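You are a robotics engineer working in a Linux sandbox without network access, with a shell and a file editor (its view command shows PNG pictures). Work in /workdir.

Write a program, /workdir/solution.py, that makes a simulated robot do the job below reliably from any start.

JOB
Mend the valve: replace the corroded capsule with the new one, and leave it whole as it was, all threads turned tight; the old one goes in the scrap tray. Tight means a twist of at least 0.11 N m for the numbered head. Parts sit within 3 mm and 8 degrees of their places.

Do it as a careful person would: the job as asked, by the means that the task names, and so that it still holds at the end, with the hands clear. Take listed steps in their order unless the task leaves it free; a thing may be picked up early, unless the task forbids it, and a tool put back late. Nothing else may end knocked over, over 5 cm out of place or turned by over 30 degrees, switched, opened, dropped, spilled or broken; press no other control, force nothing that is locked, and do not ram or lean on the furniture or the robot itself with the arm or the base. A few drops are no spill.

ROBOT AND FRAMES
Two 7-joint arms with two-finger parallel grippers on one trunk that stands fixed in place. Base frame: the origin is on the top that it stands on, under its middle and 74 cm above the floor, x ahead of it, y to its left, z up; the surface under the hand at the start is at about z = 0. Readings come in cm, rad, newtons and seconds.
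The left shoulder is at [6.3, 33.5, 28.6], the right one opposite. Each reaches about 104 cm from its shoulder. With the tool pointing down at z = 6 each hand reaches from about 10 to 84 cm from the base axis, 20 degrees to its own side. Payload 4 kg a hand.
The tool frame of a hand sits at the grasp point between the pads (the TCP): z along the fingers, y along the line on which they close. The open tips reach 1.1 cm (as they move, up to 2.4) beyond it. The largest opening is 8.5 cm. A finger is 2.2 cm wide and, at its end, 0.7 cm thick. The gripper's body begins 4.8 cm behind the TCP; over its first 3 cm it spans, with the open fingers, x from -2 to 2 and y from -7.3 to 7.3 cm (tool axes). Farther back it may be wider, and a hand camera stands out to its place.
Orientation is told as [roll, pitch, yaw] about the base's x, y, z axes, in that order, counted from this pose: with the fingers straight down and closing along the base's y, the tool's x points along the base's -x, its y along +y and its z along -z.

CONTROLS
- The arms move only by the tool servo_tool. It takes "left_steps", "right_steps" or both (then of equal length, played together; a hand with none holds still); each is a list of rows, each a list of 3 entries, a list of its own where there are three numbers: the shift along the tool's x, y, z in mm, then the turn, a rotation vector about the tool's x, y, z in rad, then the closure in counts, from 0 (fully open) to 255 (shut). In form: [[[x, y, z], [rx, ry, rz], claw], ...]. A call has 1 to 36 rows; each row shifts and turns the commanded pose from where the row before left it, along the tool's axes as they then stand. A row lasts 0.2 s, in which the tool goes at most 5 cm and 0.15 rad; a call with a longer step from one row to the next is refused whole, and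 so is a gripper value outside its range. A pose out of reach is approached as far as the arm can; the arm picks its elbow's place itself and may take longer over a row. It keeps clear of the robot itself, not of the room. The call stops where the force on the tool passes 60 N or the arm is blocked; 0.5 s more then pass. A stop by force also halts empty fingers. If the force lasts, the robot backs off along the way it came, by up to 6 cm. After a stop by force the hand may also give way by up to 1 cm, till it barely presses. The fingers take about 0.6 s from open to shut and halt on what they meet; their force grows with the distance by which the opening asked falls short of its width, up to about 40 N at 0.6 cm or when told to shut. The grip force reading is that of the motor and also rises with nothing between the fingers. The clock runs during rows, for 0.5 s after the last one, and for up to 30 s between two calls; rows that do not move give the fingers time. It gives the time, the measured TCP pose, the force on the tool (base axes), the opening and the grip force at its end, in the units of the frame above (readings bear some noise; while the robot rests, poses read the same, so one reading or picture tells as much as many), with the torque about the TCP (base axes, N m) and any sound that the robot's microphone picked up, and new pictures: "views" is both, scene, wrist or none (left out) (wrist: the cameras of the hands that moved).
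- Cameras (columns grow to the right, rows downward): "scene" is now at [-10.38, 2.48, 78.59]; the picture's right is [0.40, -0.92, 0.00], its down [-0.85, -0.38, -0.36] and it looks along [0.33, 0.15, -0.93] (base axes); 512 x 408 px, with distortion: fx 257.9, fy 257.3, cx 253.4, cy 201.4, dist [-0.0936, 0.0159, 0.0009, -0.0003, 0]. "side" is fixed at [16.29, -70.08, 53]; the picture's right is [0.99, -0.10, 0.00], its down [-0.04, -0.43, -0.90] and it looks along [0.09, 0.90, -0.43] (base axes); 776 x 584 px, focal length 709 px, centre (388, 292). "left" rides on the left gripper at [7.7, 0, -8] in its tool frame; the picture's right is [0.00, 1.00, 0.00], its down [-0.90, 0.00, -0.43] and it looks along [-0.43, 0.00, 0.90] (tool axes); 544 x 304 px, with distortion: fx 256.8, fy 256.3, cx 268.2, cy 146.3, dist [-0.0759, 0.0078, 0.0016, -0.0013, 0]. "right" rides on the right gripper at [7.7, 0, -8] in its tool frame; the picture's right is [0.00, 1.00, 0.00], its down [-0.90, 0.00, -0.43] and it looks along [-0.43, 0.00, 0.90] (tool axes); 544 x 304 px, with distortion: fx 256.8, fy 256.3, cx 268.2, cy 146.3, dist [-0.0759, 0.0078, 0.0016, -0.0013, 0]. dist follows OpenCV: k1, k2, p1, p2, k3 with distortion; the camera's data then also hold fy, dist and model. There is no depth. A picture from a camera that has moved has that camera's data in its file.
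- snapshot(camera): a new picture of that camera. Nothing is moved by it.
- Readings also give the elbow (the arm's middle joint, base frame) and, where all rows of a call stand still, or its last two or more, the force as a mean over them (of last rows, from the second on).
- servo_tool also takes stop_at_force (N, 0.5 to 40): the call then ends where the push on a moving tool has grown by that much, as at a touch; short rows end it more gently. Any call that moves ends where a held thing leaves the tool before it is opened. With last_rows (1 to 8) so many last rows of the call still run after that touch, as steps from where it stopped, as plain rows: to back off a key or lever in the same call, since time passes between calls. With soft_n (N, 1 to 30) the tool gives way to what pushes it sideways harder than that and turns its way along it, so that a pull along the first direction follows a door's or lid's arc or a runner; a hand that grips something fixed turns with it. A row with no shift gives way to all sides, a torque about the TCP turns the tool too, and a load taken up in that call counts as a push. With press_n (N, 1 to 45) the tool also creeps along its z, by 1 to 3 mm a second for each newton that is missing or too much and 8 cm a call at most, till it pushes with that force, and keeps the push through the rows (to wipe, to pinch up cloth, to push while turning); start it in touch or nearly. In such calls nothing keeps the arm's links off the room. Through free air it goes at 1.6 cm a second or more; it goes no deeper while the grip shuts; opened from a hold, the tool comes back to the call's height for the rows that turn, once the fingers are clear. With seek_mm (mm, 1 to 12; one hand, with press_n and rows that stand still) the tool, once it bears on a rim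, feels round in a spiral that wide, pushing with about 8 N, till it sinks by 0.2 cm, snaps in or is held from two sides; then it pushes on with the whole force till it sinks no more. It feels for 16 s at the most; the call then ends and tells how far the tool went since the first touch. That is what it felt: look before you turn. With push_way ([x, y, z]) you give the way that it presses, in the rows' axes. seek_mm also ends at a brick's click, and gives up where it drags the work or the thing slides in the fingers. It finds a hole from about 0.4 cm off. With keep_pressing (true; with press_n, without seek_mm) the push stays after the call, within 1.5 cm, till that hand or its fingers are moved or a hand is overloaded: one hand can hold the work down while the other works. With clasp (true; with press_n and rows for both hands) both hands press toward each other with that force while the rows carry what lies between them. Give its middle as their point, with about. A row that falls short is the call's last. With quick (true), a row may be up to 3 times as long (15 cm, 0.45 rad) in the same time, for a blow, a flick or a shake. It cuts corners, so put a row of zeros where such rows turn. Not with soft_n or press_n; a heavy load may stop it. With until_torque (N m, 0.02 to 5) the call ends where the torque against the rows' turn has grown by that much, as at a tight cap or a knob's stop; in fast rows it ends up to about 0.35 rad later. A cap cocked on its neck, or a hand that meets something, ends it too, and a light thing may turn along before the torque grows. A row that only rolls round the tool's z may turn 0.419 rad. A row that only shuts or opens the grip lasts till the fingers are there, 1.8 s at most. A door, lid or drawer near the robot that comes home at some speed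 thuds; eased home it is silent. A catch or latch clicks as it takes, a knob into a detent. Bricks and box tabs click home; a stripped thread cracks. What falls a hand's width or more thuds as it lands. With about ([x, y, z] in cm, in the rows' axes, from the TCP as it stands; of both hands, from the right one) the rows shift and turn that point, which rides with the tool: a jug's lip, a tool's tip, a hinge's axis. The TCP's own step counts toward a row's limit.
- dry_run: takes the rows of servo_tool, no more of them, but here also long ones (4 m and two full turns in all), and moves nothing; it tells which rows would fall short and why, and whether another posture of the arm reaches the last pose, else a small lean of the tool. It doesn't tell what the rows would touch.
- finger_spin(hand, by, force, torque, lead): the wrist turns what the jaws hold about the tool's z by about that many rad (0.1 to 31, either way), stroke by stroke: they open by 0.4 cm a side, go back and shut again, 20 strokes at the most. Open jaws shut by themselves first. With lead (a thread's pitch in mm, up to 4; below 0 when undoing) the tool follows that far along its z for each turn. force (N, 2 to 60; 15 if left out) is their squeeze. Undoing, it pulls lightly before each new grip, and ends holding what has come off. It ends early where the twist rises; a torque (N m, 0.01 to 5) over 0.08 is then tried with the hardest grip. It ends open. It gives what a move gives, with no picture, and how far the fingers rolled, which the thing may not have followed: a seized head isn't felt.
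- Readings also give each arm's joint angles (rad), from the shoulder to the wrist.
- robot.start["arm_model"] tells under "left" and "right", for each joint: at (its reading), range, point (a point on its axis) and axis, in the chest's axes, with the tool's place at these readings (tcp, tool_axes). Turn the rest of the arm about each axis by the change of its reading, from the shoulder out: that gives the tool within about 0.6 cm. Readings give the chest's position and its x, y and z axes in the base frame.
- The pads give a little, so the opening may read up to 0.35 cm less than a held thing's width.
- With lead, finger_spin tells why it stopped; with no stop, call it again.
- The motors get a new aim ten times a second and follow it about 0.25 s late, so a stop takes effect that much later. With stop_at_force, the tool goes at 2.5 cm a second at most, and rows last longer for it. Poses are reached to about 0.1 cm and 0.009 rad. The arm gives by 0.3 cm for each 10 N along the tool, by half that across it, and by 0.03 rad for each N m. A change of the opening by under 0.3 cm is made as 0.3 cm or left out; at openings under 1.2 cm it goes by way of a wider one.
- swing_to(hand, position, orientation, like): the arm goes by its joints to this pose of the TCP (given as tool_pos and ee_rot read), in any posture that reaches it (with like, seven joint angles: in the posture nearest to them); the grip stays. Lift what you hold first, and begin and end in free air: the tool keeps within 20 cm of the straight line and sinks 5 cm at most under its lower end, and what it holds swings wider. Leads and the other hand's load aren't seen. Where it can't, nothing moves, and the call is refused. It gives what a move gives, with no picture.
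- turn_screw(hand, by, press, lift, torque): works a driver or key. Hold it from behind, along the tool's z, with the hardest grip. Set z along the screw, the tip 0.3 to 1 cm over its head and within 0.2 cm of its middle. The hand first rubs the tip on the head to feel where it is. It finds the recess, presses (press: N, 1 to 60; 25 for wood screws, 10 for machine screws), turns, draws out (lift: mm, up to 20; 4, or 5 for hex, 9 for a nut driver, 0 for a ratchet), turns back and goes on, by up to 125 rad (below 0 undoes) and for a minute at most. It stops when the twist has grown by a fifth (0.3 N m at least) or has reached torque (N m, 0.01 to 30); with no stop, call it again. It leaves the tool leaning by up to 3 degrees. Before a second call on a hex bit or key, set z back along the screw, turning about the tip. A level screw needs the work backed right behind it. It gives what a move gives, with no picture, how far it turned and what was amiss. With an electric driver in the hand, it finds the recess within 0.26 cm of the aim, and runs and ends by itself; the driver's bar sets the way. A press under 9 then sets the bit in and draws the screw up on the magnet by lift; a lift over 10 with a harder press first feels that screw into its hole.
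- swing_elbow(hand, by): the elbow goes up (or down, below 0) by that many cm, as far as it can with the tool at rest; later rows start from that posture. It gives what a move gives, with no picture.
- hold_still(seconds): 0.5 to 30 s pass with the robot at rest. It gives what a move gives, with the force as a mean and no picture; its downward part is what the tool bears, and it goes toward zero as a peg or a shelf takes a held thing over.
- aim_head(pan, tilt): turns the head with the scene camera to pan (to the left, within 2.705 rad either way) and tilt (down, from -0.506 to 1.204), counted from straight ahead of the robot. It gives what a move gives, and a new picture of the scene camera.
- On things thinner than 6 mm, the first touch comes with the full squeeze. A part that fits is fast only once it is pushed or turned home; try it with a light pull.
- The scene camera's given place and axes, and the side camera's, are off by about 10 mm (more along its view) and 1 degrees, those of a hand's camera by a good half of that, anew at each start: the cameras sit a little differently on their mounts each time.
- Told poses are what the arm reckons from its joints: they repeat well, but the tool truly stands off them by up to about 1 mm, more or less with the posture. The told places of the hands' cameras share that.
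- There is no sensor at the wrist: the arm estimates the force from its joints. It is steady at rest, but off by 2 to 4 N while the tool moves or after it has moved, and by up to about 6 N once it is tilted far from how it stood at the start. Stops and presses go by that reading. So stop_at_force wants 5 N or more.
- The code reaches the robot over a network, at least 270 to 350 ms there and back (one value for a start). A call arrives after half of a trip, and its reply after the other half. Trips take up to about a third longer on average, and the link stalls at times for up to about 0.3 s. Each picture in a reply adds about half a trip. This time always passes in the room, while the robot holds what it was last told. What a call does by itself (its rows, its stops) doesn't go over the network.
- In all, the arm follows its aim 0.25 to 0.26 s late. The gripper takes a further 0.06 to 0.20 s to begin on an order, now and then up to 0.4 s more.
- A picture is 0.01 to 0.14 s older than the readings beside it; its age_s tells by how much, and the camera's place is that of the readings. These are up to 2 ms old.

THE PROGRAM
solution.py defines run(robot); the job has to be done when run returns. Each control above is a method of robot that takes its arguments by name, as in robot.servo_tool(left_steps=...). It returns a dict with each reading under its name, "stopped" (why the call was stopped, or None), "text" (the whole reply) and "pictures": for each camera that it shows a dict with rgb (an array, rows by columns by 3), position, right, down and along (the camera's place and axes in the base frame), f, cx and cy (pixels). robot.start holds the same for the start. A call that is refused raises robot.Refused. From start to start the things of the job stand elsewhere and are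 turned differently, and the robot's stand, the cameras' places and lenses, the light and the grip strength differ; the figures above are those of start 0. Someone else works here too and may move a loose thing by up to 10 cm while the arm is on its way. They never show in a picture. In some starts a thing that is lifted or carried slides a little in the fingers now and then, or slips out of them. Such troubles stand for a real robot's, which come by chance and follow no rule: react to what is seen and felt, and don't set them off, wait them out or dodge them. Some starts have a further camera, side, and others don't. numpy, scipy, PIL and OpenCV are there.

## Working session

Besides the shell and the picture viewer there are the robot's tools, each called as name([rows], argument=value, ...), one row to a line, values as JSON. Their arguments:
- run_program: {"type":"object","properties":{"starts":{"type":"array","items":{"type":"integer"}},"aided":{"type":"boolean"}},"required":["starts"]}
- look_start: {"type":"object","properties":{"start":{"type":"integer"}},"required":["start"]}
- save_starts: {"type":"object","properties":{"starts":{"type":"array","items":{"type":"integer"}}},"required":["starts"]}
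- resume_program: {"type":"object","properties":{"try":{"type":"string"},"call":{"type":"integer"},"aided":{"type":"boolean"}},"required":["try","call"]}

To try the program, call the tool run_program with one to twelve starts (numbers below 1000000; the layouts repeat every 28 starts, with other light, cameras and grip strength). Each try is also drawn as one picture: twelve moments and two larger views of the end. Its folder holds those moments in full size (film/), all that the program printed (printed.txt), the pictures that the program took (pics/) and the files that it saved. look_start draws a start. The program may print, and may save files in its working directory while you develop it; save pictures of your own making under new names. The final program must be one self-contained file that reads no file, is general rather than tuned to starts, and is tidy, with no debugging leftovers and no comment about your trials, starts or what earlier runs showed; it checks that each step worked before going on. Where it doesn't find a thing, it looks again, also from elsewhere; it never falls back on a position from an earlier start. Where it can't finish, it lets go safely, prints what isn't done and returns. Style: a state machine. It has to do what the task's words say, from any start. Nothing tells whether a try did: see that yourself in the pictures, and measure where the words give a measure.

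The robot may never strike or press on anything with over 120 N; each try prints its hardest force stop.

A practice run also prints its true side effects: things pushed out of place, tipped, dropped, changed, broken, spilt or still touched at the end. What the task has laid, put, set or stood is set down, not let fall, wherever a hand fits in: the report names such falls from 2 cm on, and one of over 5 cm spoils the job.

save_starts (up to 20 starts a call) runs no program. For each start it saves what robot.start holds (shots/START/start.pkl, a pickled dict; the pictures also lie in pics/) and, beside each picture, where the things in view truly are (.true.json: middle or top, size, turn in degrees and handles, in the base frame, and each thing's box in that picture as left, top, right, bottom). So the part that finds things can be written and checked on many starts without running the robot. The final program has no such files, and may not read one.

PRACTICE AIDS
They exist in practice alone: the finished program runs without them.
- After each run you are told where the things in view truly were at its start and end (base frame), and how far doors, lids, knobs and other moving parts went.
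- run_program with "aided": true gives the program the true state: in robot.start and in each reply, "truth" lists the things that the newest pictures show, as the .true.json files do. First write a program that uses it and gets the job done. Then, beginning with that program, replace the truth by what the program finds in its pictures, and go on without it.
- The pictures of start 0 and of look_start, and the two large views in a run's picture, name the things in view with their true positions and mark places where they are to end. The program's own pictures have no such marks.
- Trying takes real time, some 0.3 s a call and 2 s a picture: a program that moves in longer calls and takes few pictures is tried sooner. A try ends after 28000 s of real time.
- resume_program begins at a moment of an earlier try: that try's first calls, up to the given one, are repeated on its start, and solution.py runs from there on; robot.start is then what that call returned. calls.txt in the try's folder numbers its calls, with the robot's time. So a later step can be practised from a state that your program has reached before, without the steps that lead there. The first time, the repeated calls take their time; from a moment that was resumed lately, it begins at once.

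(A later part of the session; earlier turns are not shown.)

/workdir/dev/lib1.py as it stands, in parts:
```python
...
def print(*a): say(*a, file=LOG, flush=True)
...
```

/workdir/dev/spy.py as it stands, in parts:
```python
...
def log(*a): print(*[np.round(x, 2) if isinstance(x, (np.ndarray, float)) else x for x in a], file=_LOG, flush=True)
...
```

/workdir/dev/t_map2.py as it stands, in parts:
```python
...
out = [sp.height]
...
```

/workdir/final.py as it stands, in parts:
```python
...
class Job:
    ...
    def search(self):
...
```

```bash
cd /workdir && cat > dev/brief.py <<'E'
import re,sys
run,part,a,b=sys.argv[1],sys.argv[2],int(sys.argv[3]),int(sys.argv[4])
L=[re.sub(' +',' ',l.rstrip()).replace('stopped in row','row').replace('[ ','[').replace(' ]',']') for l in open(f'/workdir/runs/{run}/log.txt')]
n=0; out=[]; lastT=None
for l in L:
    m=re.match(r'(==| T| #| SW) (\d+)',l)
    if m: n=int(m.group(2))
    if not a<=n<=b: continue
    if l.startswith(' T'):
        if l.split()[2]==part: lastT='T'+l[l.index('['):]
        continue
    if re.search('CHOOSE|FIND|on_valve|POSTURE| SW ',l): continue
    l=re.sub(r' err .*| call \d+|F \[.*?\] Mz \S+ |\((left|right) hand\)| twist.*|hand out of reach, approached as far as the arm can','',l)
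    if lastT and re.match('==| release',l): l+='   '+lastT; lastT=None
    out.append(l[:150])
print('\n'.join(out))
E
python dev/brief.py 034_start212 tamper 255 440
```

```text
 release [22.99 9.06 8.86]
 # 263 r 698.8 [22.95, 9.03, 12.12] [-0.001, -0.004, -1.849] w 4.56 row 13 : the torque grew by the amount asked
 release [22.95 9.05 8.82]
== 269 SEARCH tamper guard right 708.6
 sight tamper 3 15 1.62 [10.72 20.96 3. 0. 0. 1.]
== 275 PICK tamper guard right 725.2
 plan -0.1 [10.72 20.96 4.61 -2. 0. 0.74 5.6 1.5 15.11 2.99]
 sight tamper 1 4 1.68 [10.72 20.98 3. 0. 0. -1.]
 held [-0.06 0. 1.75] [-0. -0. 1.]
== 287 PARK tamper guard right 756.1   T[10.8, 20.9, 20.2] 77.0 180
 plan -0.5 [37.67 12.53 4.39 1.02 1.2 0.1 5.6 1.5 13.72 0.88]
 held [-0.22 -0. 1.81] [-0. -0. 1.]
 # 294 r 781.2 [37.62, 12.58, 4.15] [0.0, 1.213, -1.147] w 5.43 row 7 : TOUCH
 release [36.95 14.06 0.31]   T[37.1, 11.9, 2.8] -154.0 90
 sight tamper 1 4 1.93 [37.03 11.6 2.8 -0.46 0.89 0.]
== 298 SEARCH tamper guard right 786.2   T[37.0, 11.8, 2.8] -152.0 90
 sight tamper 3 15 1.94 [36.96 11.78 2.8 -0.46 0.89 0.]
== 307 PICK tamper guard right 814.8
 plan -0.1 [37.06 11.58 3.88 -2.06 -0.2 0.61 5.6 1.5 3.14 2.32]
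 sight tamper 1 4 1.93 [37.03 11.72 2.8 0.46 -0.89 0.]
 held [-0.06 0. 1.06] [0.98 0. -0.2]
== 319 PARK tamper guard right 851.1   T[37.3, 11.3, 20.9] -152.0 90
 plan -0.5 [37.38 13.16 4.18 1.01 1.1 0.11 5.6 1.5 4.22 1.63]
 held [-0.13 0. 1.1] [0.98 0. -0.2]
 # 326 r 875.9 [37.39, 13.18, 4.2] [0.003, 1.107, -1.138] w 5.51 row 7 : TOUCH
 release [37.01 14.02 0.59]   T[37.8, 12.9, 3.0] 65.0 180
 sight tamper 1 4 1.51 [37.79 12.87 3. 0. 0. 1.]
== 330 SEARCH tamper guard right 881.4
 sight tamper 3 15 1.47 [37.74 12.98 3. 0. 0. 1.]
== 336 PICK tamper guard right 898.9
 plan -0.1 [37.74 12.98 4.61 1.2 0. 0.76 5.6 1.5 15.11 3.16]
 sight tamper 1 4 1.74 [37.75 12.95 3. 0. 0. -1.]
== 345 RECOVER tamper guard right 924.4   T[35.0, 5.4, 3.0] 65.0 180
== 353 SEARCH tamper guard right 939.5
 sight tamper 3 15 1.73 [34.89 5.47 3. 0. 0. 1.]
== 359 SEARCH tamper guard right 956.5
 sight tamper 3 15 1.62 [34.95 5.49 3. 0. 0. 1.]
== 365 PICK tamper guard right 972.1
 plan -0.1 [34.95 5.49 4.61 1.2 0. 0.64 5.6 1.5 15.11 2.62]
 sight tamper 1 4 1.78 [34.98 5.46 3. 0. 0. -1.]
 held [-0.02 0. 1.71] [0. -0. 1.]
== 377 PARK tamper guard right 1008.4   T[34.9, 5.4, 20.5] 65.0 180
 plan -0.5 [37.66 12.56 4.33 1.02 1.2 0.1 5.6 1.5 13.7 0.9]
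 held [-0.01 0. 1.71] [0. -0. 1.]
 # 382 r 1024.3 [37.61, 12.6, 4.1] [-0.012, 1.206, -1.15] w 5.59 row 9 : TOUCH
 release [36.94 14.04 0.48]   T[37.1, 11.8, 2.8] 23.0 89
 sight tamper 1 4 1.73 [37.33 11.63 2.8 -0.4 0.92 0.]
== 386 SEARCH tamper guard right 1029.6   T[37.3, 11.8, 2.8] 24.0 90
 sight tamper 3 15 1.68 [37.28 11.8 2.8 -0.4 0.92 0.]
== 394 PICK tamper guard right 1055.9
 plan -0.1 [37.36 11.6 3.88 -2.12 -0.2 0.6 5.6 1.5 3.14 2.42]
 sight tamper 1 4 1.72 [37.35 11.74 2.8 0.4 -0.92 0.]
 held [-0.08 -0. 1.03] [0.98 0. -0.2]
== 406 PARK tamper guard right 1092.1   T[37.5, 11.4, 20.9] 23.0 89
 plan -0.5 [37.36 13.2 4.18 1.01 1.1 0.11 5.6 1.5 4.21 1.65]
 held [-0.08 -0. 1.03] [0.98 0. -0.2]
 # 412 r 1113.4 [37.33, 13.32, 4.45] [-0.002, 1.101, -1.15] w 5.4 row 5 : TOUCH
 release [36.97 14.12 0.92]   T[37.4, 13.0, 3.0] -111.0 180
 sight tamper 1 4 1.4 [37.48 12.99 3. 0. 0. 1.]
== 416 SEARCH tamper guard right 1118.6
 sight tamper 3 15 1.31 [37.42 13.1 3. 0. 0. 1.]
== 422 PICK tamper guard right 1136.1
 plan -0.1 [37.42 13.1 4.61 1.2 0. 0.76 5.6 1.5 15.11 2.88]
 sight tamper 1 4 1.54 [37.45 13.04 3. 0. 0. -1.]
 held [-0.03 0. 1.71] [0. -0. 1.]
== 434 PARK tamper guard right 1172.8   T[37.5, 13.1, 20.5] -111.0 180
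 plan -0.5 [37.65 12.56 4.34 1.02 1.2 0.1 5.6 1.5 13.7 0.91]
 held [-0.02 -0. 1.7] [0. -0. 1.]
 # 439 r 1188.3 [37.69, 12.57, 4.08] [-0.012, 1.204, -1.15] w 5.59 row 8 : TOUCH
 release [37.02 14.01 0.45]   T[37.4, 11.9, 2.8] -156.0 90
```

```bash
cd /workdir && ls && wc -l dev/p*.py && cat dev/p1_vision.py
```

```text
dev
final.py
pics
runs
shots
solution.py
start0
v
  366 dev/p1_vision.py
  214 dev/p2_arm.py
  178 dev/p3_space.py
  669 dev/p4_job.py
   17 dev/plot.py
 1444 total
"""Replace the corroded capsule of the valve. Lengths are in cm and angles in rad, in the base frame."""
import copy
from collections import Counter
from contextlib import suppress
from dataclasses import dataclass
from enum import Enum, auto
from itertools import product

import cv2
import numpy as np
from scipy import ndimage
from scipy.optimize import least_squares
from scipy.spatial.transform import Rotation

AHEAD, LEFT, UP = np.eye(3)


@dataclass(frozen=True)
class Part:
    name: str
    radius: float
    height: float
    bevel: float    # chamfer round the top
    seat: float     # height of its foot when it is fitted to the valve
    rest: float     # height of its foot when it is only set on
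    entry: float    # height below which its foot can meet the valve
    depth: float    # how far the finger tips go past its middle when it stands upright
    tint: str


GUARD = Part("tamper guard", 2.8, 6.0, 0.2, 7.8, 8.1, 13.0, 0.4, "smoke")
HEAD = Part("numbered head", 2.35, 4.2, 0.25, 8.8, 9.7, 12.4, 0.9, "white")
CUP = Part("pressure cup", 1.4, 1.7, 0.05, 10.7, 10.7, 12.0, 0.65, "black")
OLD = Part("corroded capsule", 1.0, 3.2, 0.05, 8.8, 8.8, 10.2, -0.1, "green")
NEW = Part("new capsule", 1.0, 3.2, 0.05, 8.8, 8.8, 10.2, -0.1, "copper")
THREAD_LEAD = 0.3 / (2 * np.pi)
TRAY_SIDES, TRAY_RIM, TRAY_FLOOR = np.array([8.5, 11.0]), 2.2, 0.4


@dataclass
class Pose:
    """Middle of a part, and its axis from foot to top."""
    centre: np.ndarray
    axis: np.ndarray

    @property
    def lying(self):
        return bool(abs(self.axis[2]) < 0.5)


# ---------------------------------------------------------------- geometry

def unit(v):
    return v / np.maximum(np.linalg.norm(v, axis=-1, keepdims=True), 1e-9)


def turn(vector):
    return Rotation.from_rotvec(vector).as_matrix()


def level(heading):
    return np.stack([np.cos(heading), np.sin(heading), np.zeros_like(heading)], -1)


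def across(axis):
    """Two unit vectors square to the axis and to each other."""
    u = unit(np.cross(axis, [0.53, 0.81, 0.25]))
    return u, np.cross(axis, u)


def grid(*ranges):
    return np.stack(np.meshgrid(*ranges, indexing="ij"), -1).reshape(-1, len(ranges))


def drum(centre, radius, height, axis=UP):
    """Points round both ends of a cylinder."""
    u, v = across(axis)
    rim = radius * level(np.arange(24) * np.pi / 12) @ np.array([u, v, axis])
    return np.vstack([centre + rim + axis * height / 2, centre + rim - axis * height / 2])


def standing(part, spot, foot=0.0):
    return Pose(np.array([spot[0], spot[1], foot + part.height / 2]), UP)


def half_height(part, axis):
    """How high the part's middle is over its lowest point."""
    return part.radius * np.hypot(*axis[:2]) + part.height / 2 * abs(axis[2])


def tip_length(width):
    """How far the finger tips reach beyond the TCP at this opening."""
    sine = 0.651 - (8.5 - width) / 11.43
    return 1.1 + 5.715 * (np.sqrt(1 - sine ** 2) - 0.759)


def highest(scored):
    return max(scored, key=lambda entry: entry[0])


def ramp(x, zero, one):
    return np.clip((x - zero) / (one - zero), 0, 1).astype(np.float32)


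# ---------------------------------------------------------------- pictures

class View:
    """A picture with its camera, its colours sorted into tints, and a mask of what is hidden."""

    def __init__(self, picture, mount=np.zeros(6)):
        self.picture = picture
        self.rgb = cv2.GaussianBlur(np.asarray(picture["rgb"], np.float32)[..., :3], (0, 0), 0.7)
        self.clear = np.ones(self.rgb.shape[:2], np.float32)
        self.focal = np.array([picture["f"], picture.get("fy", picture["f"])])
        self.remount(mount)
        self.tints = self.sort_colours()

    def remount(self, mount):
        """Correct the told camera by a shift and a turn in its own axes."""
        told = self.picture
        axes = np.array([told["right"], told["down"], told["along"]], float)
        self.origin = np.array(told["position"], float) + mount[:3] @ axes
        self.axes = turn(mount[3:6]) @ axes

    def sort_colours(self):
        """Membership from 0 to 1 in each tint, judged against the colour of the wooden top."""
        log = np.log(self.rgb + 4)
        colour = np.stack([log[..., 0] - log[..., 1], log[..., 1] - log[..., 2], log[..., 1]])
        wooden = (abs(colour[0] - 0.28) < 0.2) & (abs(colour[1] - 0.6) < 0.38) & (self.rgb[..., 0] > 100)
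        wood = np.median(colour[:, wooden], 1) if wooden.any() else np.array([0.25, 0.45, 5.0])
        red, yellow, light = colour - wood[:, None, None]
        rust = red + 0.15 * np.clip(light, -0.7, 1)
        dusk = ramp(light + 1.2 * yellow, -0.6, -1.0)    # darker than wood in shadow, which turns yellower
        woody = ramp(yellow, -0.26, -0.16) * ramp(yellow + 0.6 * light, 0.45, 0.25)
        bluish = ramp(yellow, -0.6, -0.8)
        pale = ramp(yellow, -0.14, -0.24) * ramp(yellow, -0.8, -0.65)
        white = pale * ramp(red, -0.04, -0.1) * ramp(red, -0.42, -0.34) * ramp(light, -0.55, -0.2)
        dull = np.maximum(ramp(rust, -0.03, -0.08), ramp(light, -0.3, -0.55) * ramp(rust, 0.07, 0.02))
        glare = ramp(red - 0.4 * np.maximum(yellow, -0.3), 0.06, 0.11) * ramp(light, -0.4, -0.25)
        return {
            "wood": woody * ramp(abs(rust), 0.11, 0.06) * ramp(light, -0.85, -0.6),
            "purple": bluish * ramp(red, -0.1, 0.05),
            "ground": woody * ramp(abs(rust), 0.14, 0.08) * (1 - dusk) + bluish * ramp(red, -0.1, 0.05),
            "copper": np.maximum(ramp(rust, 0.11, 0.2) * ramp(yellow, -0.2, 0.0), glare * ramp(yellow, -0.35, -0.25)),
            "white": np.maximum(white, ndimage.binary_erosion(ndimage.binary_fill_holes(white > 0.4))),
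            "black": dusk * ramp(red, 0.34, 0.24) * ramp(yellow, -0.85, -0.7),
            "smoke": dull * ramp(light, 0.25, 0.05) * ramp(light, -1.7, -1.3) * (1 - bluish)
            + bluish * ramp(light - 0.7 * yellow + 0.5 * red, -0.5, -0.75),
            "green": ramp(cv2.GaussianBlur(red, (0, 0), 1.0), -0.15, -0.25) * ramp(yellow, -0.7, -0.5),
        }

    def project(self, points):
        local = (np.asarray(points, float) - self.origin) @ self.axes.T
        x, y = (np.clip(local[..., i] / np.maximum(local[..., 2], 1e-3), -2, 2) for i in (0, 1))
        k1, k2, p1, p2, k3 = self.picture.get("dist", np.zeros(5))
        r2 = x * x + y * y
        gain = 1 + r2 * (k1 + r2 * (k2 + r2 * k3))
        bent = np.stack([x * gain + 2 * p1 * x * y + p2 * (r2 + 2 * x * x),
                         y * gain + 2 * p2 * x * y + p1 * (r2 + 2 * y * y)], -1)
        return bent * self.focal + [self.picture["cx"], self.picture["cy"]]

    @staticmethod
    def sample(image, pixels):
        """Values of the image at the pixels; zero outside it."""
        flat = pixels.reshape(-1, 2).astype(np.float32)
        padded = np.resize(flat, (len(flat) // 1024 + 1, 1024, 2))
        values = cv2.remap(image, padded, None, cv2.INTER_LINEAR)
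        return values.reshape(-1, *image.shape[2:])[:len(flat)].reshape(pixels.shape[:-1] + image.shape[2:])

    def share(self, tint, points):
        """How much of the tint shows at the points in sight, and how many of them are in sight."""
        pixels = self.project(points)
        clear = self.sample(self.clear, pixels)
        return (self.sample(self.tints[tint], pixels) * clear).sum(-1) / np.maximum(clear.sum(-1), 1), clear.mean(-1)

    def without(self, things):
        """This view with convex things masked out, each given by the points that span it."""
        view = copy.copy(self)
        view.clear = self.clear.copy()
        for points in things:
            points = points[(points - self.origin) @ self.axes[2] > 0.3]
            if len(points) > 2:
                cv2.fillConvexPoly(view.clear, cv2.convexHull(np.round(self.project(points)).astype(np.int32)), 0)
        return view


def blob_scores(view, part, centres, axis):
    """For each centre, how well the part's tint fills its silhouette and gives way to the ground round it,
    and how well the place is in sight."""
    u, v = across(unit(centres - view.origin))
    ways = level(np.arange(16) * np.pi / 8)
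    ways = ways[:, :1] * u[:, None] + ways[:, 1:2] * v[:, None]
    along = (ways @ axis)[..., None]
    rim = np.sign(along) * axis * part.height / 2 + part.radius * unit(ways - along * axis)
    rim, ways = (np.concatenate([a, (a + np.roll(a, 1, 1)) / 2], 1) for a in (rim, ways))
    inside, seen = view.share(part.tint, centres[:, None] + np.concatenate([0.4 * rim[:, :16], 0.82 * rim], 1))
    outside, seen_round = view.share(part.tint, centres[:, None] + rim + (0.25 + 0.1 * part.radius) * ways)
    ground, _ = view.share("ground", centres[:, None] + rim + 0.9 * ways)
    return (inside - outside) * ramp(ground, 0.1, 0.4), ramp(seen, 0.45, 0.7) * ramp(seen_round, 0.2, 0.4)


def best_blob(views, part, centres, axes, doubt=lambda centres: 0):
    """The best of the given centres and axes, as (score, pose)."""
    hints = [view.sample(cv2.blur(view.tints[part.tint] * view.clear, (5, 5)), view.project(centres)) for view in views]
    centres = centres[np.max(hints, 0) > 0.3]
    found = [(0.0, None)]
    for axis in axes if len(centres) else ():
        scores, weights = np.swapaxes([blob_scores(view, part, centres, axis) for view in views], 0, 1)
        count = np.maximum(weights.sum(0), 1) + 0.1 * (1 - weights).sum(0)
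        scores = (scores * weights).sum(0) / count - doubt(centres)
        found.append((scores.max(), Pose(centres[scores.argmax()], axis)))
    return highest(found)


def outline(part, pose, eye):
    """Points of the part's silhouette, relative to its middle, with their outward normals."""
    axis = pose.axis
    height = (eye - pose.centre) @ axis
    u = eye - pose.centre - height * axis
    grazing = np.arccos(min(1.0, part.radius / max(np.linalg.norm(u), 1e-6)))
    u = unit(u)
    frame = np.array([u, np.cross(axis, u), axis])
    angles = (np.arange(48) - 23.5) * np.pi / 24
    near = np.where((abs(angles) > grazing) == (height > 0), 1.0, -1.0)[:, None]
    radial = level(angles) @ frame
    sight = unit(pose.centre + part.radius * radial + near * axis * part.height / 2 - eye)
    normal = unit(np.cross(np.cross(axis, radial), sight))
    normal *= np.sign(np.sum(normal * (radial + near * axis), 1))[:, None]
    steep = (np.sum(normal * radial, 1) > normal @ axis)[:, None]
    inset = (near > 0) * part.bevel * np.where(steep, axis, radial)
    points = [part.radius * radial + near * axis * part.height / 2 - inset]
    normals = [normal]
    for side in level(np.array([-grazing, grazing])) @ frame if grazing > 0.3 else ():
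        steps = np.linspace(-0.4, 0.4, 8)[:, None]
        points.append(part.radius * side + steps * part.height * axis)
        normals.append(np.tile(side, (8, 1)))
    return np.vstack(points), np.vstack(normals)


def find_edges(view, tint, points, normals, reach):
    """The edge of a tinted thing near each outline point: pixels, outward directions and weights."""
    pixels = view.project(points)
    sight = unit(points - view.origin)
    tangent = unit(view.project(points + 0.01 * np.cross(sight, normals)) - pixels)
    outward = tangent[:, ::-1] * [1, -1]
    outward *= np.sign(np.sum(outward * (view.project(points + 0.01 * normals) - pixels), 1))[:, None]
    steps = np.arange(-reach - 2, reach + 2.1, 0.25)
    lines = pixels[:, None] + steps[:, None] * outward[:, None]
    colour, member, clear = (view.sample(a, lines) for a in (view.rgb, view.tints[tint], view.clear))
    slope = np.linalg.norm(colour[:, 10:-6] - colour[:, 6:-10], axis=-1)
    steps = steps[8:-8]
    belief = (slope * (0.1 + member[:, :-16]) * (1.1 - member[:, 16:]) * clear[:, :-16] * clear[:, 16:]
              * np.exp(-0.5 * (steps / reach) ** 2))
    mass = slope ** 3 * np.exp(-0.5 * (steps - steps[belief.argmax(1), None]) ** 2) + 1e-9
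    offset = (mass * steps).sum(1) / mass.sum(1)
    return pixels + offset[:, None] * outward, outward, np.minimum(belief.max(1) / 10, 1)


def edge_errors(view, points, edges):
    pixels, outward, _ = edges
    return np.sum((view.project(points) - pixels) * outward, 1)


def softened(errors, weights):
    """Residuals for least squares in which a stray edge counts little."""
    return 0.5 * np.sign(errors) * np.sqrt(weights * np.log1p((errors / 0.7) ** 2))


def fit_pose(views, part, pose, shifts, turns=()):
    """Move the pose onto the edges in the pictures. Each of the shifts and turns is one freedom,
    as long as its likely error. Returns the share of the outline that fits, and the pose."""
    ways = np.zeros((len(shifts) + len(turns), 6))
    ways[:len(shifts), :3] = shifts
    ways[len(shifts):, 3:] = np.reshape(turns, (-1, 3))

    def moved(x):
        step = x @ ways
        return pose.centre + step[:3], turn(step[3:])

    def errors(x):
        centre, spin = moved(x)
        return np.concatenate([edge_errors(view, centre + body @ spin.T, edges) * 2 / reach
                               for view, body, edges, reach in sights])

    x = np.zeros(len(ways))
    for span, least in ((0.35, 3.0), (0.15, 2.0), (0.0, 2.0)):
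        (centre, spin), sights = moved(x), []
        for view in views:
            reach = max(span * view.focal[0] / np.linalg.norm(centre - view.origin), least)
            points, normals = outline(part, Pose(centre, spin @ pose.axis), view.origin)
            sights.append((view, points @ spin, find_edges(view, part.tint, centre + points, normals, reach), reach))
        weights = np.concatenate([edges[2] for _, _, edges, _ in sights])
        x = least_squares(lambda x: np.r_[softened(errors(x), weights), x], x, ftol=1e-4).x
    centre, spin = moved(x)
    seen = sum(view.sample(view.clear, edges[0]).sum() for view, _, edges, _ in sights)
    return np.sum(weights * (abs(errors(x)) < 1.2)) / max(seen, 20), Pose(centre, spin @ pose.axis)


def closed_top(view, part, pose):
    """Above zero if the axis seems to point to the part's closed end, below zero if to its open one."""
    side = np.sign((view.origin - pose.centre) @ pose.axis)
    near = side * pose.axis
    face = pose.centre + near * part.height / 2
    sight = unit(view.origin - face)
    if part is GUARD:
        # Less of the wood's colour comes through its closed end than through one wall.
        crescent = face - unit(sight - (sight @ near) * near) * 0.65 * part.radius
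        pixels = view.project([drum(pose.centre * [1, 1, 0], 5.2, 0), drum(crescent, 0.7, 0, near)])
        mix, even = [1, 0, -0.75], 1.8
    else:
        # An open end shows a bore that is darker than its rim.
        pixels = view.project([drum(face, share * part.radius, 0, near) for share in (0.4, 0.88)])
        mix, even = [0, 1, 0], 0.88 if part is HEAD else 0.62
    first, second = np.maximum(np.median(view.sample(view.rgb, pixels) @ mix, 1), 0) + 4
    weight = ramp(sight @ near, 0.05, 0.35) * ramp(view.sample(view.clear, pixels[1]).mean(), 0.7, 1.0)
    return side * weight * np.clip(np.log(first / second / even), -0.3, 0.3)


def find_guard(view, around, radius, step):
    """The fitted guard within a radius of a spot, as (score, pose)."""
    span = np.arange(-radius, radius, step)
    middle = standing(GUARD, around, GUARD.seat).centre
    return best_blob([view], GUARD, middle + grid(span, span, [-1.0, 0.0, 1.0]), [UP])


def find_tray(view):
    """The purple tray with its long side as the axis, or None unless it shows whole."""
    xs, ys = np.arange(-15, 60, 0.25), np.arange(-55, 55, 0.25)
    cells = grid(xs, ys, [1.6])
    purple = view.sample(view.tints["purple"] * view.clear, view.project(cells)) > 0.5
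    labels = ndimage.label(purple.reshape(len(xs), -1))[0].ravel()
    for label in np.flatnonzero(np.bincount(labels)[1:] > 1000) + 1:
        middle, sides, angle = cv2.minAreaRect(cells[labels == label, :2].astype(np.float32))
        middle = np.r_[middle, 0.0]
        if np.allclose(sorted(sides), TRAY_SIDES, atol=1.2) and view.share("wood", drum(middle, 8.0, 0))[0] > 0.3:
            return Pose(middle, level(np.radians(angle + 90 * (sides[1] > sides[0]))))
    return None


def calibrate(views, around):
    """The camera's mount error and the valve's axis, from views of the fitted guard.
    Returns them with the typical misfit in pixels."""
    guess = np.r_[np.zeros(6), around[:2], 0.0]
    doubt = np.array([0.6] * 3 + [0.01] * 3 + [5, 5, 0.5])
    poses = [find_guard(view, around, 3.0, 0.25)[1] for view in views]
    pairs = [(view, fit_pose([view], GUARD, pose, np.eye(3))[1]) for view, pose in zip(views, poses) if pose]
    x = guess
    for _ in range(3):
        sights = []
        for view, pose in pairs:
            points, normals = outline(GUARD, pose, view.origin)
            upper = points[:, 2] > -GUARD.height * 0.45
            edges = find_edges(view, GUARD.tint, pose.centre + points[upper], normals[upper], 2.0)
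            sights.append((view, points[upper], edges))

        def errors(x):
            for view, points, edges in sights:
                view.remount(x[:6])
                yield edge_errors(view, standing(GUARD, x[6:8], GUARD.seat).centre + points, edges) - x[8]

        weights = np.concatenate([edges[2] for _, _, edges in sights])
        x = least_squares(lambda x: np.r_[softened(np.concatenate(list(errors(x))), weights), (x - guess) / doubt],
                          x, x_scale=doubt).x
        misfit = np.median(abs(np.concatenate(list(errors(x)))))
        pairs = [(view, standing(GUARD, x[6:8], GUARD.seat)) for view, _ in pairs]
    return x[:6], np.r_[x[6:8], 0.0], misfit
```

```bash
cd /workdir && cat dev/p2_arm.py dev/p3_space.py
```

```text
# ---------------------------------------------------------------- the arms

DOWN = np.diag([-1.0, 1.0, -1.0])
SHOULDERS = {"left": np.array([6.3, 33.5, 28.6]), "right": np.array([6.3, -33.5, 28.6])}
UPPER_ARM, FOREARM, HAND = 42.1, 31.4, 31.0
OPEN_GROUND = np.array([36.0, 0.0, 0.0])
TRAVEL_Z = 22.0
HIGH_Z = 33.0
TOUCH = 6.0


def tool_rotation(yaw, pitch=0.0):
    """The fingers close along a level line; the pitch leans the hand about that line."""
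    return turn(yaw * UP) @ DOWN @ turn(pitch * LEFT)


def yaw_of(rotation):
    return np.arctan2(-rotation[0, 1], rotation[1, 1])


def wrapped(angle):
    return (angle + np.pi) % (2 * np.pi) - np.pi


def above(position):
    return np.r_[position[:2], max(position[2], TRAVEL_Z)]


def finger_corners(width):
    """Points that span each of the two fingers, in the tool's axes."""
    inner, tip = width / 2 - 0.05, tip_length(width) - 0.4
    side = [(inner, tip), (inner + 1.25, tip), (inner, -6), (8, -4.8), (8, -6)]
    return np.array([[(x, sign * y, z) for x in (-1.2, 1.2) for y, z in side] for sign in (-1, 1)])


def hand_balls(width):
    """Balls that fill the hand and its camera: x, y, z in the tool's axes, and the radius."""
    half, tip = width / 2, tip_length(width)
    middle = [(7.7, 0, -9, 2.6), (5, 0, -11, 2.5), (0, 0, -9, 4), (0, 0, -13, 4.3)]
    middle += [(0, 0, z, 4.8) for z in (-17, -22, -27, -32)]
    side = np.array([(-0.5, half + 0.4, tip - 0.5, 0.6), (0.5, half + 0.4, tip - 0.5, 0.6),
                     (0, half + 0.6, tip - 2.5, 1.3), (0, half + 1.8, tip - 5.2, 1.9),
                     (0, half / 2 + 3.6, -6.3, 2), (5.5, 2.5, -17.5, 2.5)])
    return np.vstack([middle, side, side * [1, -1, 1, 1]])


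class Slipped(Exception):
    """The held part has left the fingers."""


class Arm:
    """One arm, with the pose that it was last told (goal, goal_rotation) and its camera."""

    def __init__(self, robot, side):
        self.robot, self.side = robot, side
        self.sign = 1 if side == "right" else -1
        self.shoulder = SHOULDERS[side]
        self.aside = np.array([36.0, -56.0 * self.sign, 42.0])
        self.ease = 0.8 * self.sign     # the wrist angle at which it works most freely
        self.mount = np.zeros(6)        # the error of its camera's mount
        self.valve = None               # the valve's axis as this arm reckons it
        self.setbacks = Counter()       # how often it has failed to get to each part or to set it down
        self.heard = ""
        self.read(robot.start)
        self.goal, self.goal_rotation = self.position, self.rotation
        self.opening = min(self.width, 8.5)

    def read(self, reply):
        self.reply = reply
        self.heard += reply["text"].partition("heard:")[2].partition("\n")[0]
        value = lambda name: np.array(reply[f"{self.side}_{name}"], float)
        self.position, self.force, self.moment = value("tool_pos"), value("contact_force"), value("moment")
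        self.rotation = Rotation.from_euler("xyz", value("ee_rot")).as_matrix() @ DOWN
        self.width = float(value("gripper_width"))
        self.joints = value("joint angles")

    def bearing(self, position):
        return np.arctan2(position[1] - self.shoulder[1], position[0] - self.shoulder[0])

    def facing(self, position, wrist, pitch=0.0):
        """The tool's rotation at a position, with the last joint about this far from its middle."""
        return tool_rotation(self.bearing(position) + np.pi + wrist, pitch)

    def wrist_at(self, position, rotation):
        return wrapped(yaw_of(rotation) - self.bearing(position) - np.pi)

    @property
    def wrist(self):
        last_joint = self.sign * self.joints[6]
        return last_joint + wrapped(self.wrist_at(self.goal, self.goal_rotation) - last_joint)

    def droop(self, position, rotation):
        """How far the hand points below the line of the forearm. Under zero, the wrist tends to flip over."""
        reach = position - HAND * rotation[:, 2] - self.shoulder
        span = np.linalg.norm(reach)
        inner = np.arccos(np.clip((span ** 2 + FOREARM ** 2 - UPPER_ARM ** 2) / (2 * span * FOREARM), -1, 1))
        slope = inner - np.arcsin(reach[2] / span)
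        return -rotation[:, 2] @ (np.sin(slope) * unit(reach * [1, 1, 0]) + np.cos(slope) * UP)

    def rows(self, poses, step, angle=0.13):
        """Rows that lead straight from the goal through the poses."""
        rows, position, rotation = [], self.goal, self.goal_rotation
        closure = int(np.clip(round(255 * (1 - self.opening / 8.5)), 0, 255))
        for next_position, next_rotation in poses:
            shift = next_position - position
            spin = Rotation.from_matrix(rotation.T @ next_rotation).as_rotvec()
            count = int(max(np.linalg.norm(shift) / step, np.linalg.norm(spin) / angle)) + 1
            for i in range(count):
                local = shift @ rotation @ turn(spin * i / count)
                rows.append([(10 * local / count).tolist(), (spin / count).tolist(), closure])
            position, rotation = next_position, next_rotation
        return rows

    def follow(self, poses, step=4.0, angle=0.13, **limits):
        """Go through the poses. Returns False if the arm was stopped on the way."""
        rows, start = self.rows(poses, step, angle), self.goal
        for first in range(0, len(rows), 36):
            self.read(self.robot.servo_tool(**{f"{self.side}_steps": rows[first:first + 36]}, **limits))
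            arrived = not self.reply["stopped"] and "out of reach" not in self.reply["text"]
            if not arrived:
                break
        position, rotation = poses[-1]
        if arrived:
            trust = 0.3 if np.linalg.norm(self.force) < 4 else 0.0
            error = Rotation.from_matrix(rotation.T @ self.rotation).as_rotvec()
            self.goal = position + trust * (self.position - position)
            self.goal_rotation = rotation @ turn(trust * error)
        elif "stop_at_force" in limits and np.allclose(rotation, self.goal_rotation, atol=0.03):
            way = unit(position - start)
            self.goal, self.goal_rotation = start + way * ((self.position - start) @ way), rotation
        else:
            self.goal, self.goal_rotation = self.position, self.rotation
        if "left the tool" in (self.reply["stopped"] or ""):
            raise Slipped()
        return arrived

    def move(self, position, rotation=None, **options):
        return self.follow([(position, self.goal_rotation if rotation is None else rotation)], **options)

    def feel(self, position, rotation=None, force=TOUCH, step=0.25):
        """Move slowly; returns False if something was touched before the end."""
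        return self.move(position, rotation, step=step, stop_at_force=force)

    def route(self, position, rotation):
        """Poses that lead up, round the shoulder at a safe height with the fingers down, and down to the target."""
        height = max(self.goal[2], position[2], TRAVEL_Z)
        ends = [(np.linalg.norm((point - self.shoulder)[:2]), self.bearing(point), wrist)
                for point, wrist in ((self.goal, self.wrist), (position, self.wrist_at(position, rotation)))]
        change = abs(np.subtract(*ends)) / [3.5, 3.5 / max(ends[0][0], ends[1][0]), 0.11]
        poses = []
        for radius, bearing, wrist in np.linspace(*ends, int(np.linalg.norm(change)) + 2):
            place = np.r_[(self.shoulder + radius * level(bearing))[:2], height]
            poses.append((place, self.facing(place, wrist)))
        return poses + [(np.r_[position[:2], height], rotation), (position, rotation)]

    def travel(self, position, rotation):
        """Take the route. Where the robot is in its own way, step into the open first, or else go straight."""
        if abs(self.joints[4]) > 2.2:
            self.swing_aside()
        self.lift_elbow()
        for second_try in (False, True):
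            if second_try:
                self.move(above(self.goal) + 6 * unit((OPEN_GROUND - self.goal) * [1, 1, 0]))
            arrived = self.follow(self.route(position, rotation), step=4.5, angle=0.145)
            if arrived or self.reply["stopped"]:
                break
        else:
            arrived = self.move(position, rotation)
        self.lift_elbow()
        return arrived

    def lift_elbow(self):
        """The elbow creeps sideways and down as the wrist turns to and fro."""
        if abs(np.sin(self.joints[1]) * np.sin(self.joints[2])) > 0.6:
            self.read(self.robot.swing_elbow(hand=self.side, by=40))

    def swing_aside(self):
        """Go to the resting place by the joints, into the plain posture with the elbow up."""
        orientation = Rotation.from_matrix(self.facing(self.aside, 0) @ DOWN).as_euler("xyz")
        plain = [self.sign * self.bearing(self.aside), 0.2, 0, 1.35, 0, 1.6, 0]
        with suppress(self.robot.Refused):
            self.read(self.robot.swing_to(hand=self.side, position=self.aside.tolist(),
                                          orientation=orientation.tolist(), like=plain))
            self.goal, self.goal_rotation = self.position, self.rotation

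    def rise(self):
        return self.move(above(self.goal), step=2.5)

    def backwards(self, distance):
        return self.goal - distance * self.goal_rotation[:, 2]

    def reaches(self, position, rotation):
        route = self.route(position, rotation)
        rows = self.rows(route[:-3:4] + route[-3:], 1000, 10)
        return "every row" in self.robot.dry_run(**{f"{self.side}_steps": rows})["text"]

    def set_fingers(self, opening):
        self.opening = float(np.clip(opening, 0, 8.5))
        rows = self.rows([(self.goal, self.goal_rotation)], 1)
        self.read(self.robot.servo_tool(**{f"{self.side}_steps": rows}))

    def rest(self, seconds=0.5):
        self.read(self.robot.hold_still(seconds=seconds))

    def look(self):
        view = View(self.robot.snapshot(camera=self.side)["pictures"][self.side], self.mount)
        return view.without(self.position + finger_corners(self.width) @ self.rotation.T)

    def retire(self):
        """Out of the way of the other arm and of the scene camera."""
        if not self.travel(self.aside, self.facing(self.aside, np.clip(self.wrist, -1, 1))):
            self.swing_aside()


# ---------------------------------------------------------------- what stands on the top

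# Obstacles of known shape are upright posts: x, y, radius, bottom, top.
ROBOT_POSTS = ([(0, 0, 5.0, 0, 9.5)] + [(x, 0, 3.4, 9.0, 12.5) for x in (-9, -6, -3, 0, 3, 5.5)]
               + [(-0.2 * z + 2, 0, 2.6, z, z + 8) for z in (12, 20, 28, 36)]
               + [(x, y, 5.5, 0, 36) for x, y, _ in SHOULDERS.values()])
HEADINGS = level(np.arange(12) * np.pi / 12)
FAINT, SURE = 0.95, 1.2  # scores of a sighting


def post_drums(posts):
    return [drum(np.array([x, y, (bottom + top) / 2]), radius, top - bottom) for x, y, radius, bottom, top in posts]


class Space:
    """Cells of a cubic cm that count as solid until a ray that ends on bare wood has passed through them."""
    CORNER = np.array([-25.0, -55.0, 0.0])
    OVERHANG = 12   # few rays reach the top through higher cells: these are free over a free one

    def __init__(self):
        self.solid = np.ones((90, 111, 29), bool)
        self.field = None

    def carve(self, view, margin=5):
        loose = cv2.dilate(np.maximum(view.tints["purple"], view.tints["copper"]), np.ones((7, 7)))
        bare = (np.maximum(view.tints["wood"], loose) * view.clear > 0.4).astype(np.uint8)
        bare = cv2.erode(cv2.medianBlur(bare, 5), np.ones((margin, margin)))
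        _, labels, stats, _ = cv2.connectedComponentsWithStats(bare)
        bare = (bare * (stats[labels, cv2.CC_STAT_AREA] > 6000)).astype(np.float32)
        cells = np.argwhere(self.solid)
        self.solid[tuple(cells.T)] = view.sample(bare, view.project(cells + self.CORNER)) < 0.5
        self.solid[..., self.OVERHANG:] = np.logical_and.accumulate(self.solid[..., self.OVERHANG:], 2)
        self.field = None

    def leave_out(self, spot, radius):
        """Clear the cells round an obstacle whose shape is known."""
        cells = np.moveaxis(np.indices(self.solid.shape[:2]), 0, -1) + self.CORNER[:2]
        self.solid[np.linalg.norm(cells - spot, axis=-1) < radius] = False
        self.field = None

    def bare(self, spots, width=1):
        """The share of the top that has been seen bare, in a square round each spot."""
        share = ndimage.uniform_filter(1.0 - self.solid[..., 0], width)
        return ndimage.map_coordinates(share, (spots - self.CORNER)[:, :2].T, order=1)

    def room(self, points, posts):
        """Distance from each point to the nearest obstacle."""
        if self.field is None:
            self.field = ndimage.distance_transform_edt(~self.solid)
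        flat = points.reshape(-1, 3)
        room = ndimage.map_coordinates(self.field, (flat - self.CORNER).T, order=1, mode="nearest")
        room += np.maximum(flat[:, 2] - self.solid.shape[2], 0) - 0.3
        for x, y, radius, bottom, top in posts:
            beside = np.hypot(flat[:, 0] - x, flat[:, 1] - y) - radius
            beyond = np.maximum(bottom - flat[:, 2], flat[:, 2] - top)
            outside = np.hypot(np.maximum(beside, 0), np.maximum(beyond, 0))
            room = np.minimum(room, outside + np.minimum(np.maximum(beside, beyond), 0))
        return room.reshape(points.shape[:-1])


class Bench:
    """The valve, the tray and the loose parts as last seen, and the free space between them."""

    def __init__(self):
        self.space = Space()
        self.valve = None
        self.tray = None
        self.loose = {}
        self.upset = set()  # parts that may not stand upright
        self.misses = []    # spots where a part was expected and did not show
        self.bumps = []     # poses at which the hand met something, or that it did not get to

    def in_tray(self, spots):
        axes = np.array([np.cross(UP, self.tray.axis), self.tray.axis])
        return np.all(abs((spots - self.tray.centre) @ axes.T) < TRAY_SIDES / 2 - 0.5, axis=-1)

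    def floor(self, spots):
        return TRAY_FLOOR * self.in_tray(spots)

    def others(self, part):
        return [(other, pose) for other, pose in self.loose.items() if other is not part]

    def posts(self, without):
        """Every obstacle of known shape but one part."""
        rim = grid(np.linspace(-0.5, 0.5, 13), np.linspace(-0.5, 0.5, 16))
        rim = (rim[abs(rim).max(1) == 0.5] * (TRAY_SIDES - 0.4)) @ [np.cross(UP, self.tray.axis), self.tray.axis]
        return (ROBOT_POSTS + [(*self.valve[:2], 5.5, 0, 7), (*self.valve[:2], 3.1, 0, 14)]
                + [(x, y, 0.3, 0, TRAY_RIM) for x, y, _ in rim + self.tray.centre]
                + [(*pose.centre[:2], np.hypot(part.radius, pose.lying * part.height / 2), 0, 2 * pose.centre[2])
                   for part, pose in self.others(without)])

    def hand_room(self, grasps, without):
        """The least gap to anything as the open hand comes down, and then forward, to each grasp."""
        balls = np.array([hand_balls(grasp.gauge + grasp.play) for grasp in grasps])
        points = np.array([[grasp.position + (ball[:, :3] - back * UP) @ grasp.rotation.T + up * UP
                            for back, up in ((0, 0), (1, 0), (3, 0), (4, 2), (4, 5))]
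                           for grasp, ball in zip(grasps, balls)])
        return (self.space.room(points, self.posts(without)) - balls[:, None, :, 3]).min((1, 2))

    def parking(self, arm, part):
        """Roomy spots near the valve that the arm reaches well, each as (cost, spot), the best first."""
        spots = grid(np.arange(5, 45), np.arange(-42, 43), [0.0])
        posts = self.posts(part) + [(*position[:2], 0, 0, 1) for position, _ in self.bumps]
        room = np.minimum(self.space.room(spots, posts), self.space.room(spots + 11 * UP, posts) - 2.5)
        reach = np.linalg.norm((spots - arm.shoulder)[:, :2], axis=1)
        costs = (2 * np.maximum(7.5 - room, 0) + 20 * self.in_tray(spots) + 2 * np.maximum(31 - reach, 0)
                 + np.maximum(reach - 62, 0) + 0.2 * np.linalg.norm(spots - self.valve, axis=1))
        choices = []
        for _ in range(12):
            choices.append((costs.min(), spots[costs.argmin()]))
            costs[np.linalg.norm(spots - choices[-1][1], axis=1) < 4] = np.inf
        return choices

    def doubt(self, spots):
        """Why a part is unlikely to be at each spot: something else stood there, or it was sought there in vain."""
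        misses = sum(np.linalg.norm((spots - miss)[:, :2], axis=1) < 1.5 for miss in self.misses)
        return 0.5 * (1 - self.space.bare(spots)) + 0.15 * misses

    def sight(self, views, part, around, radius, families=([UP], HEADINGS[:6], HEADINGS[6:])):
        """The likeliest pose of the part on the top within a radius of a spot, as (score, pose).
        The best axis of each family is tried against the edges in the pictures."""
        hidden = post_drums(ROBOT_POSTS + [(*self.valve[:2], 3.3, 2, 14)])
        hidden += [drum(pose.centre, other.radius, other.height, pose.axis) for other, pose in self.others(part)]
        views = [view.without(hidden) for view in views]
        span = np.arange(-radius, radius, 0.25 if radius < 6 else 0.4)
        spots = grid(span, span, [0.0]) + around * [1, 1, 0]
        spots = spots[self.space.bare(spots, 7) > 0.4]
        found = [(0.0, None)]
        for axes in families if len(spots) else ():
            centres = spots + UP * (self.floor(spots) + half_height(part, axes[0]))[:, None]
            blob, pose = best_blob(views, part, centres, axes, self.doubt)
            if blob > 0.25:
                edge, fitted = fit_pose(views, part, pose, [AHEAD, LEFT], [0.3 * UP] * pose.lying)
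                before, after = self.doubt(np.array([pose.centre, fitted.centre]))
                found.append((blob + edge - max(after - before, 0), fitted))
        return highest(found)

    def right_end_up(self, views, part, pose):
        """The pose with its axis pointing to the part's top. The capsules are alike at both ends."""
        thought = self.loose[part].axis if part in self.loose else UP
        evidence = 0.1 * pose.axis @ thought
        evidence += pose.axis[2] if part in (OLD, NEW) else sum(closed_top(view, part, pose) for view in views)
        return Pose(pose.centre, np.copysign(1, evidence) * pose.axis)

    def follow(self, view, part, radius=4):
        """Take the part's place from the view, if it shows standing or lying as it is thought to."""
        pose = self.loose[part]
        axes = [turn(angle * UP) @ pose.axis for angle in ((0, -0.25, 0.25) if pose.lying else (0,))]
        score, seen = self.sight([view], part, pose.centre, radius, [axes])
        if score > SURE:
            self.loose[part] = seen
        return score > SURE

    def gone(self, view, part):
        """Whether the view shows bare ground where the part is thought to be."""
        pose = self.loose[part]
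        core = drum(pose.centre, part.radius / 2, part.height / 2, pose.axis)
        (ground, seen), (tint, _) = view.share("ground", core), view.share(part.tint, core)
        return ground - tint > 0.5 and seen > 0.6

    def on_valve(self, view, part):
        """Whether the part shows on the valve, seated or not."""
        for foot in np.arange(part.seat, part.entry + 0.4, 0.5):
            pose = standing(part, self.valve, foot)
            tint, _ = view.share(part.tint, drum(pose.centre + UP * part.height / 2, part.radius / 2, 0))
            if tint > 0.5 and tint + fit_pose([view], part, pose, 0.15 * np.eye(3))[0] > 1.35:
                return True
        return False

    def update(self, view, without):
        """Take in a view from high up, and follow whatever else has been moved."""
        self.space.carve(view)
        self.tray = find_tray(view) or self.tray
        for part, _ in self.others(without):
            if self.gone(view, part):
                self.follow(view, part, 12)
```

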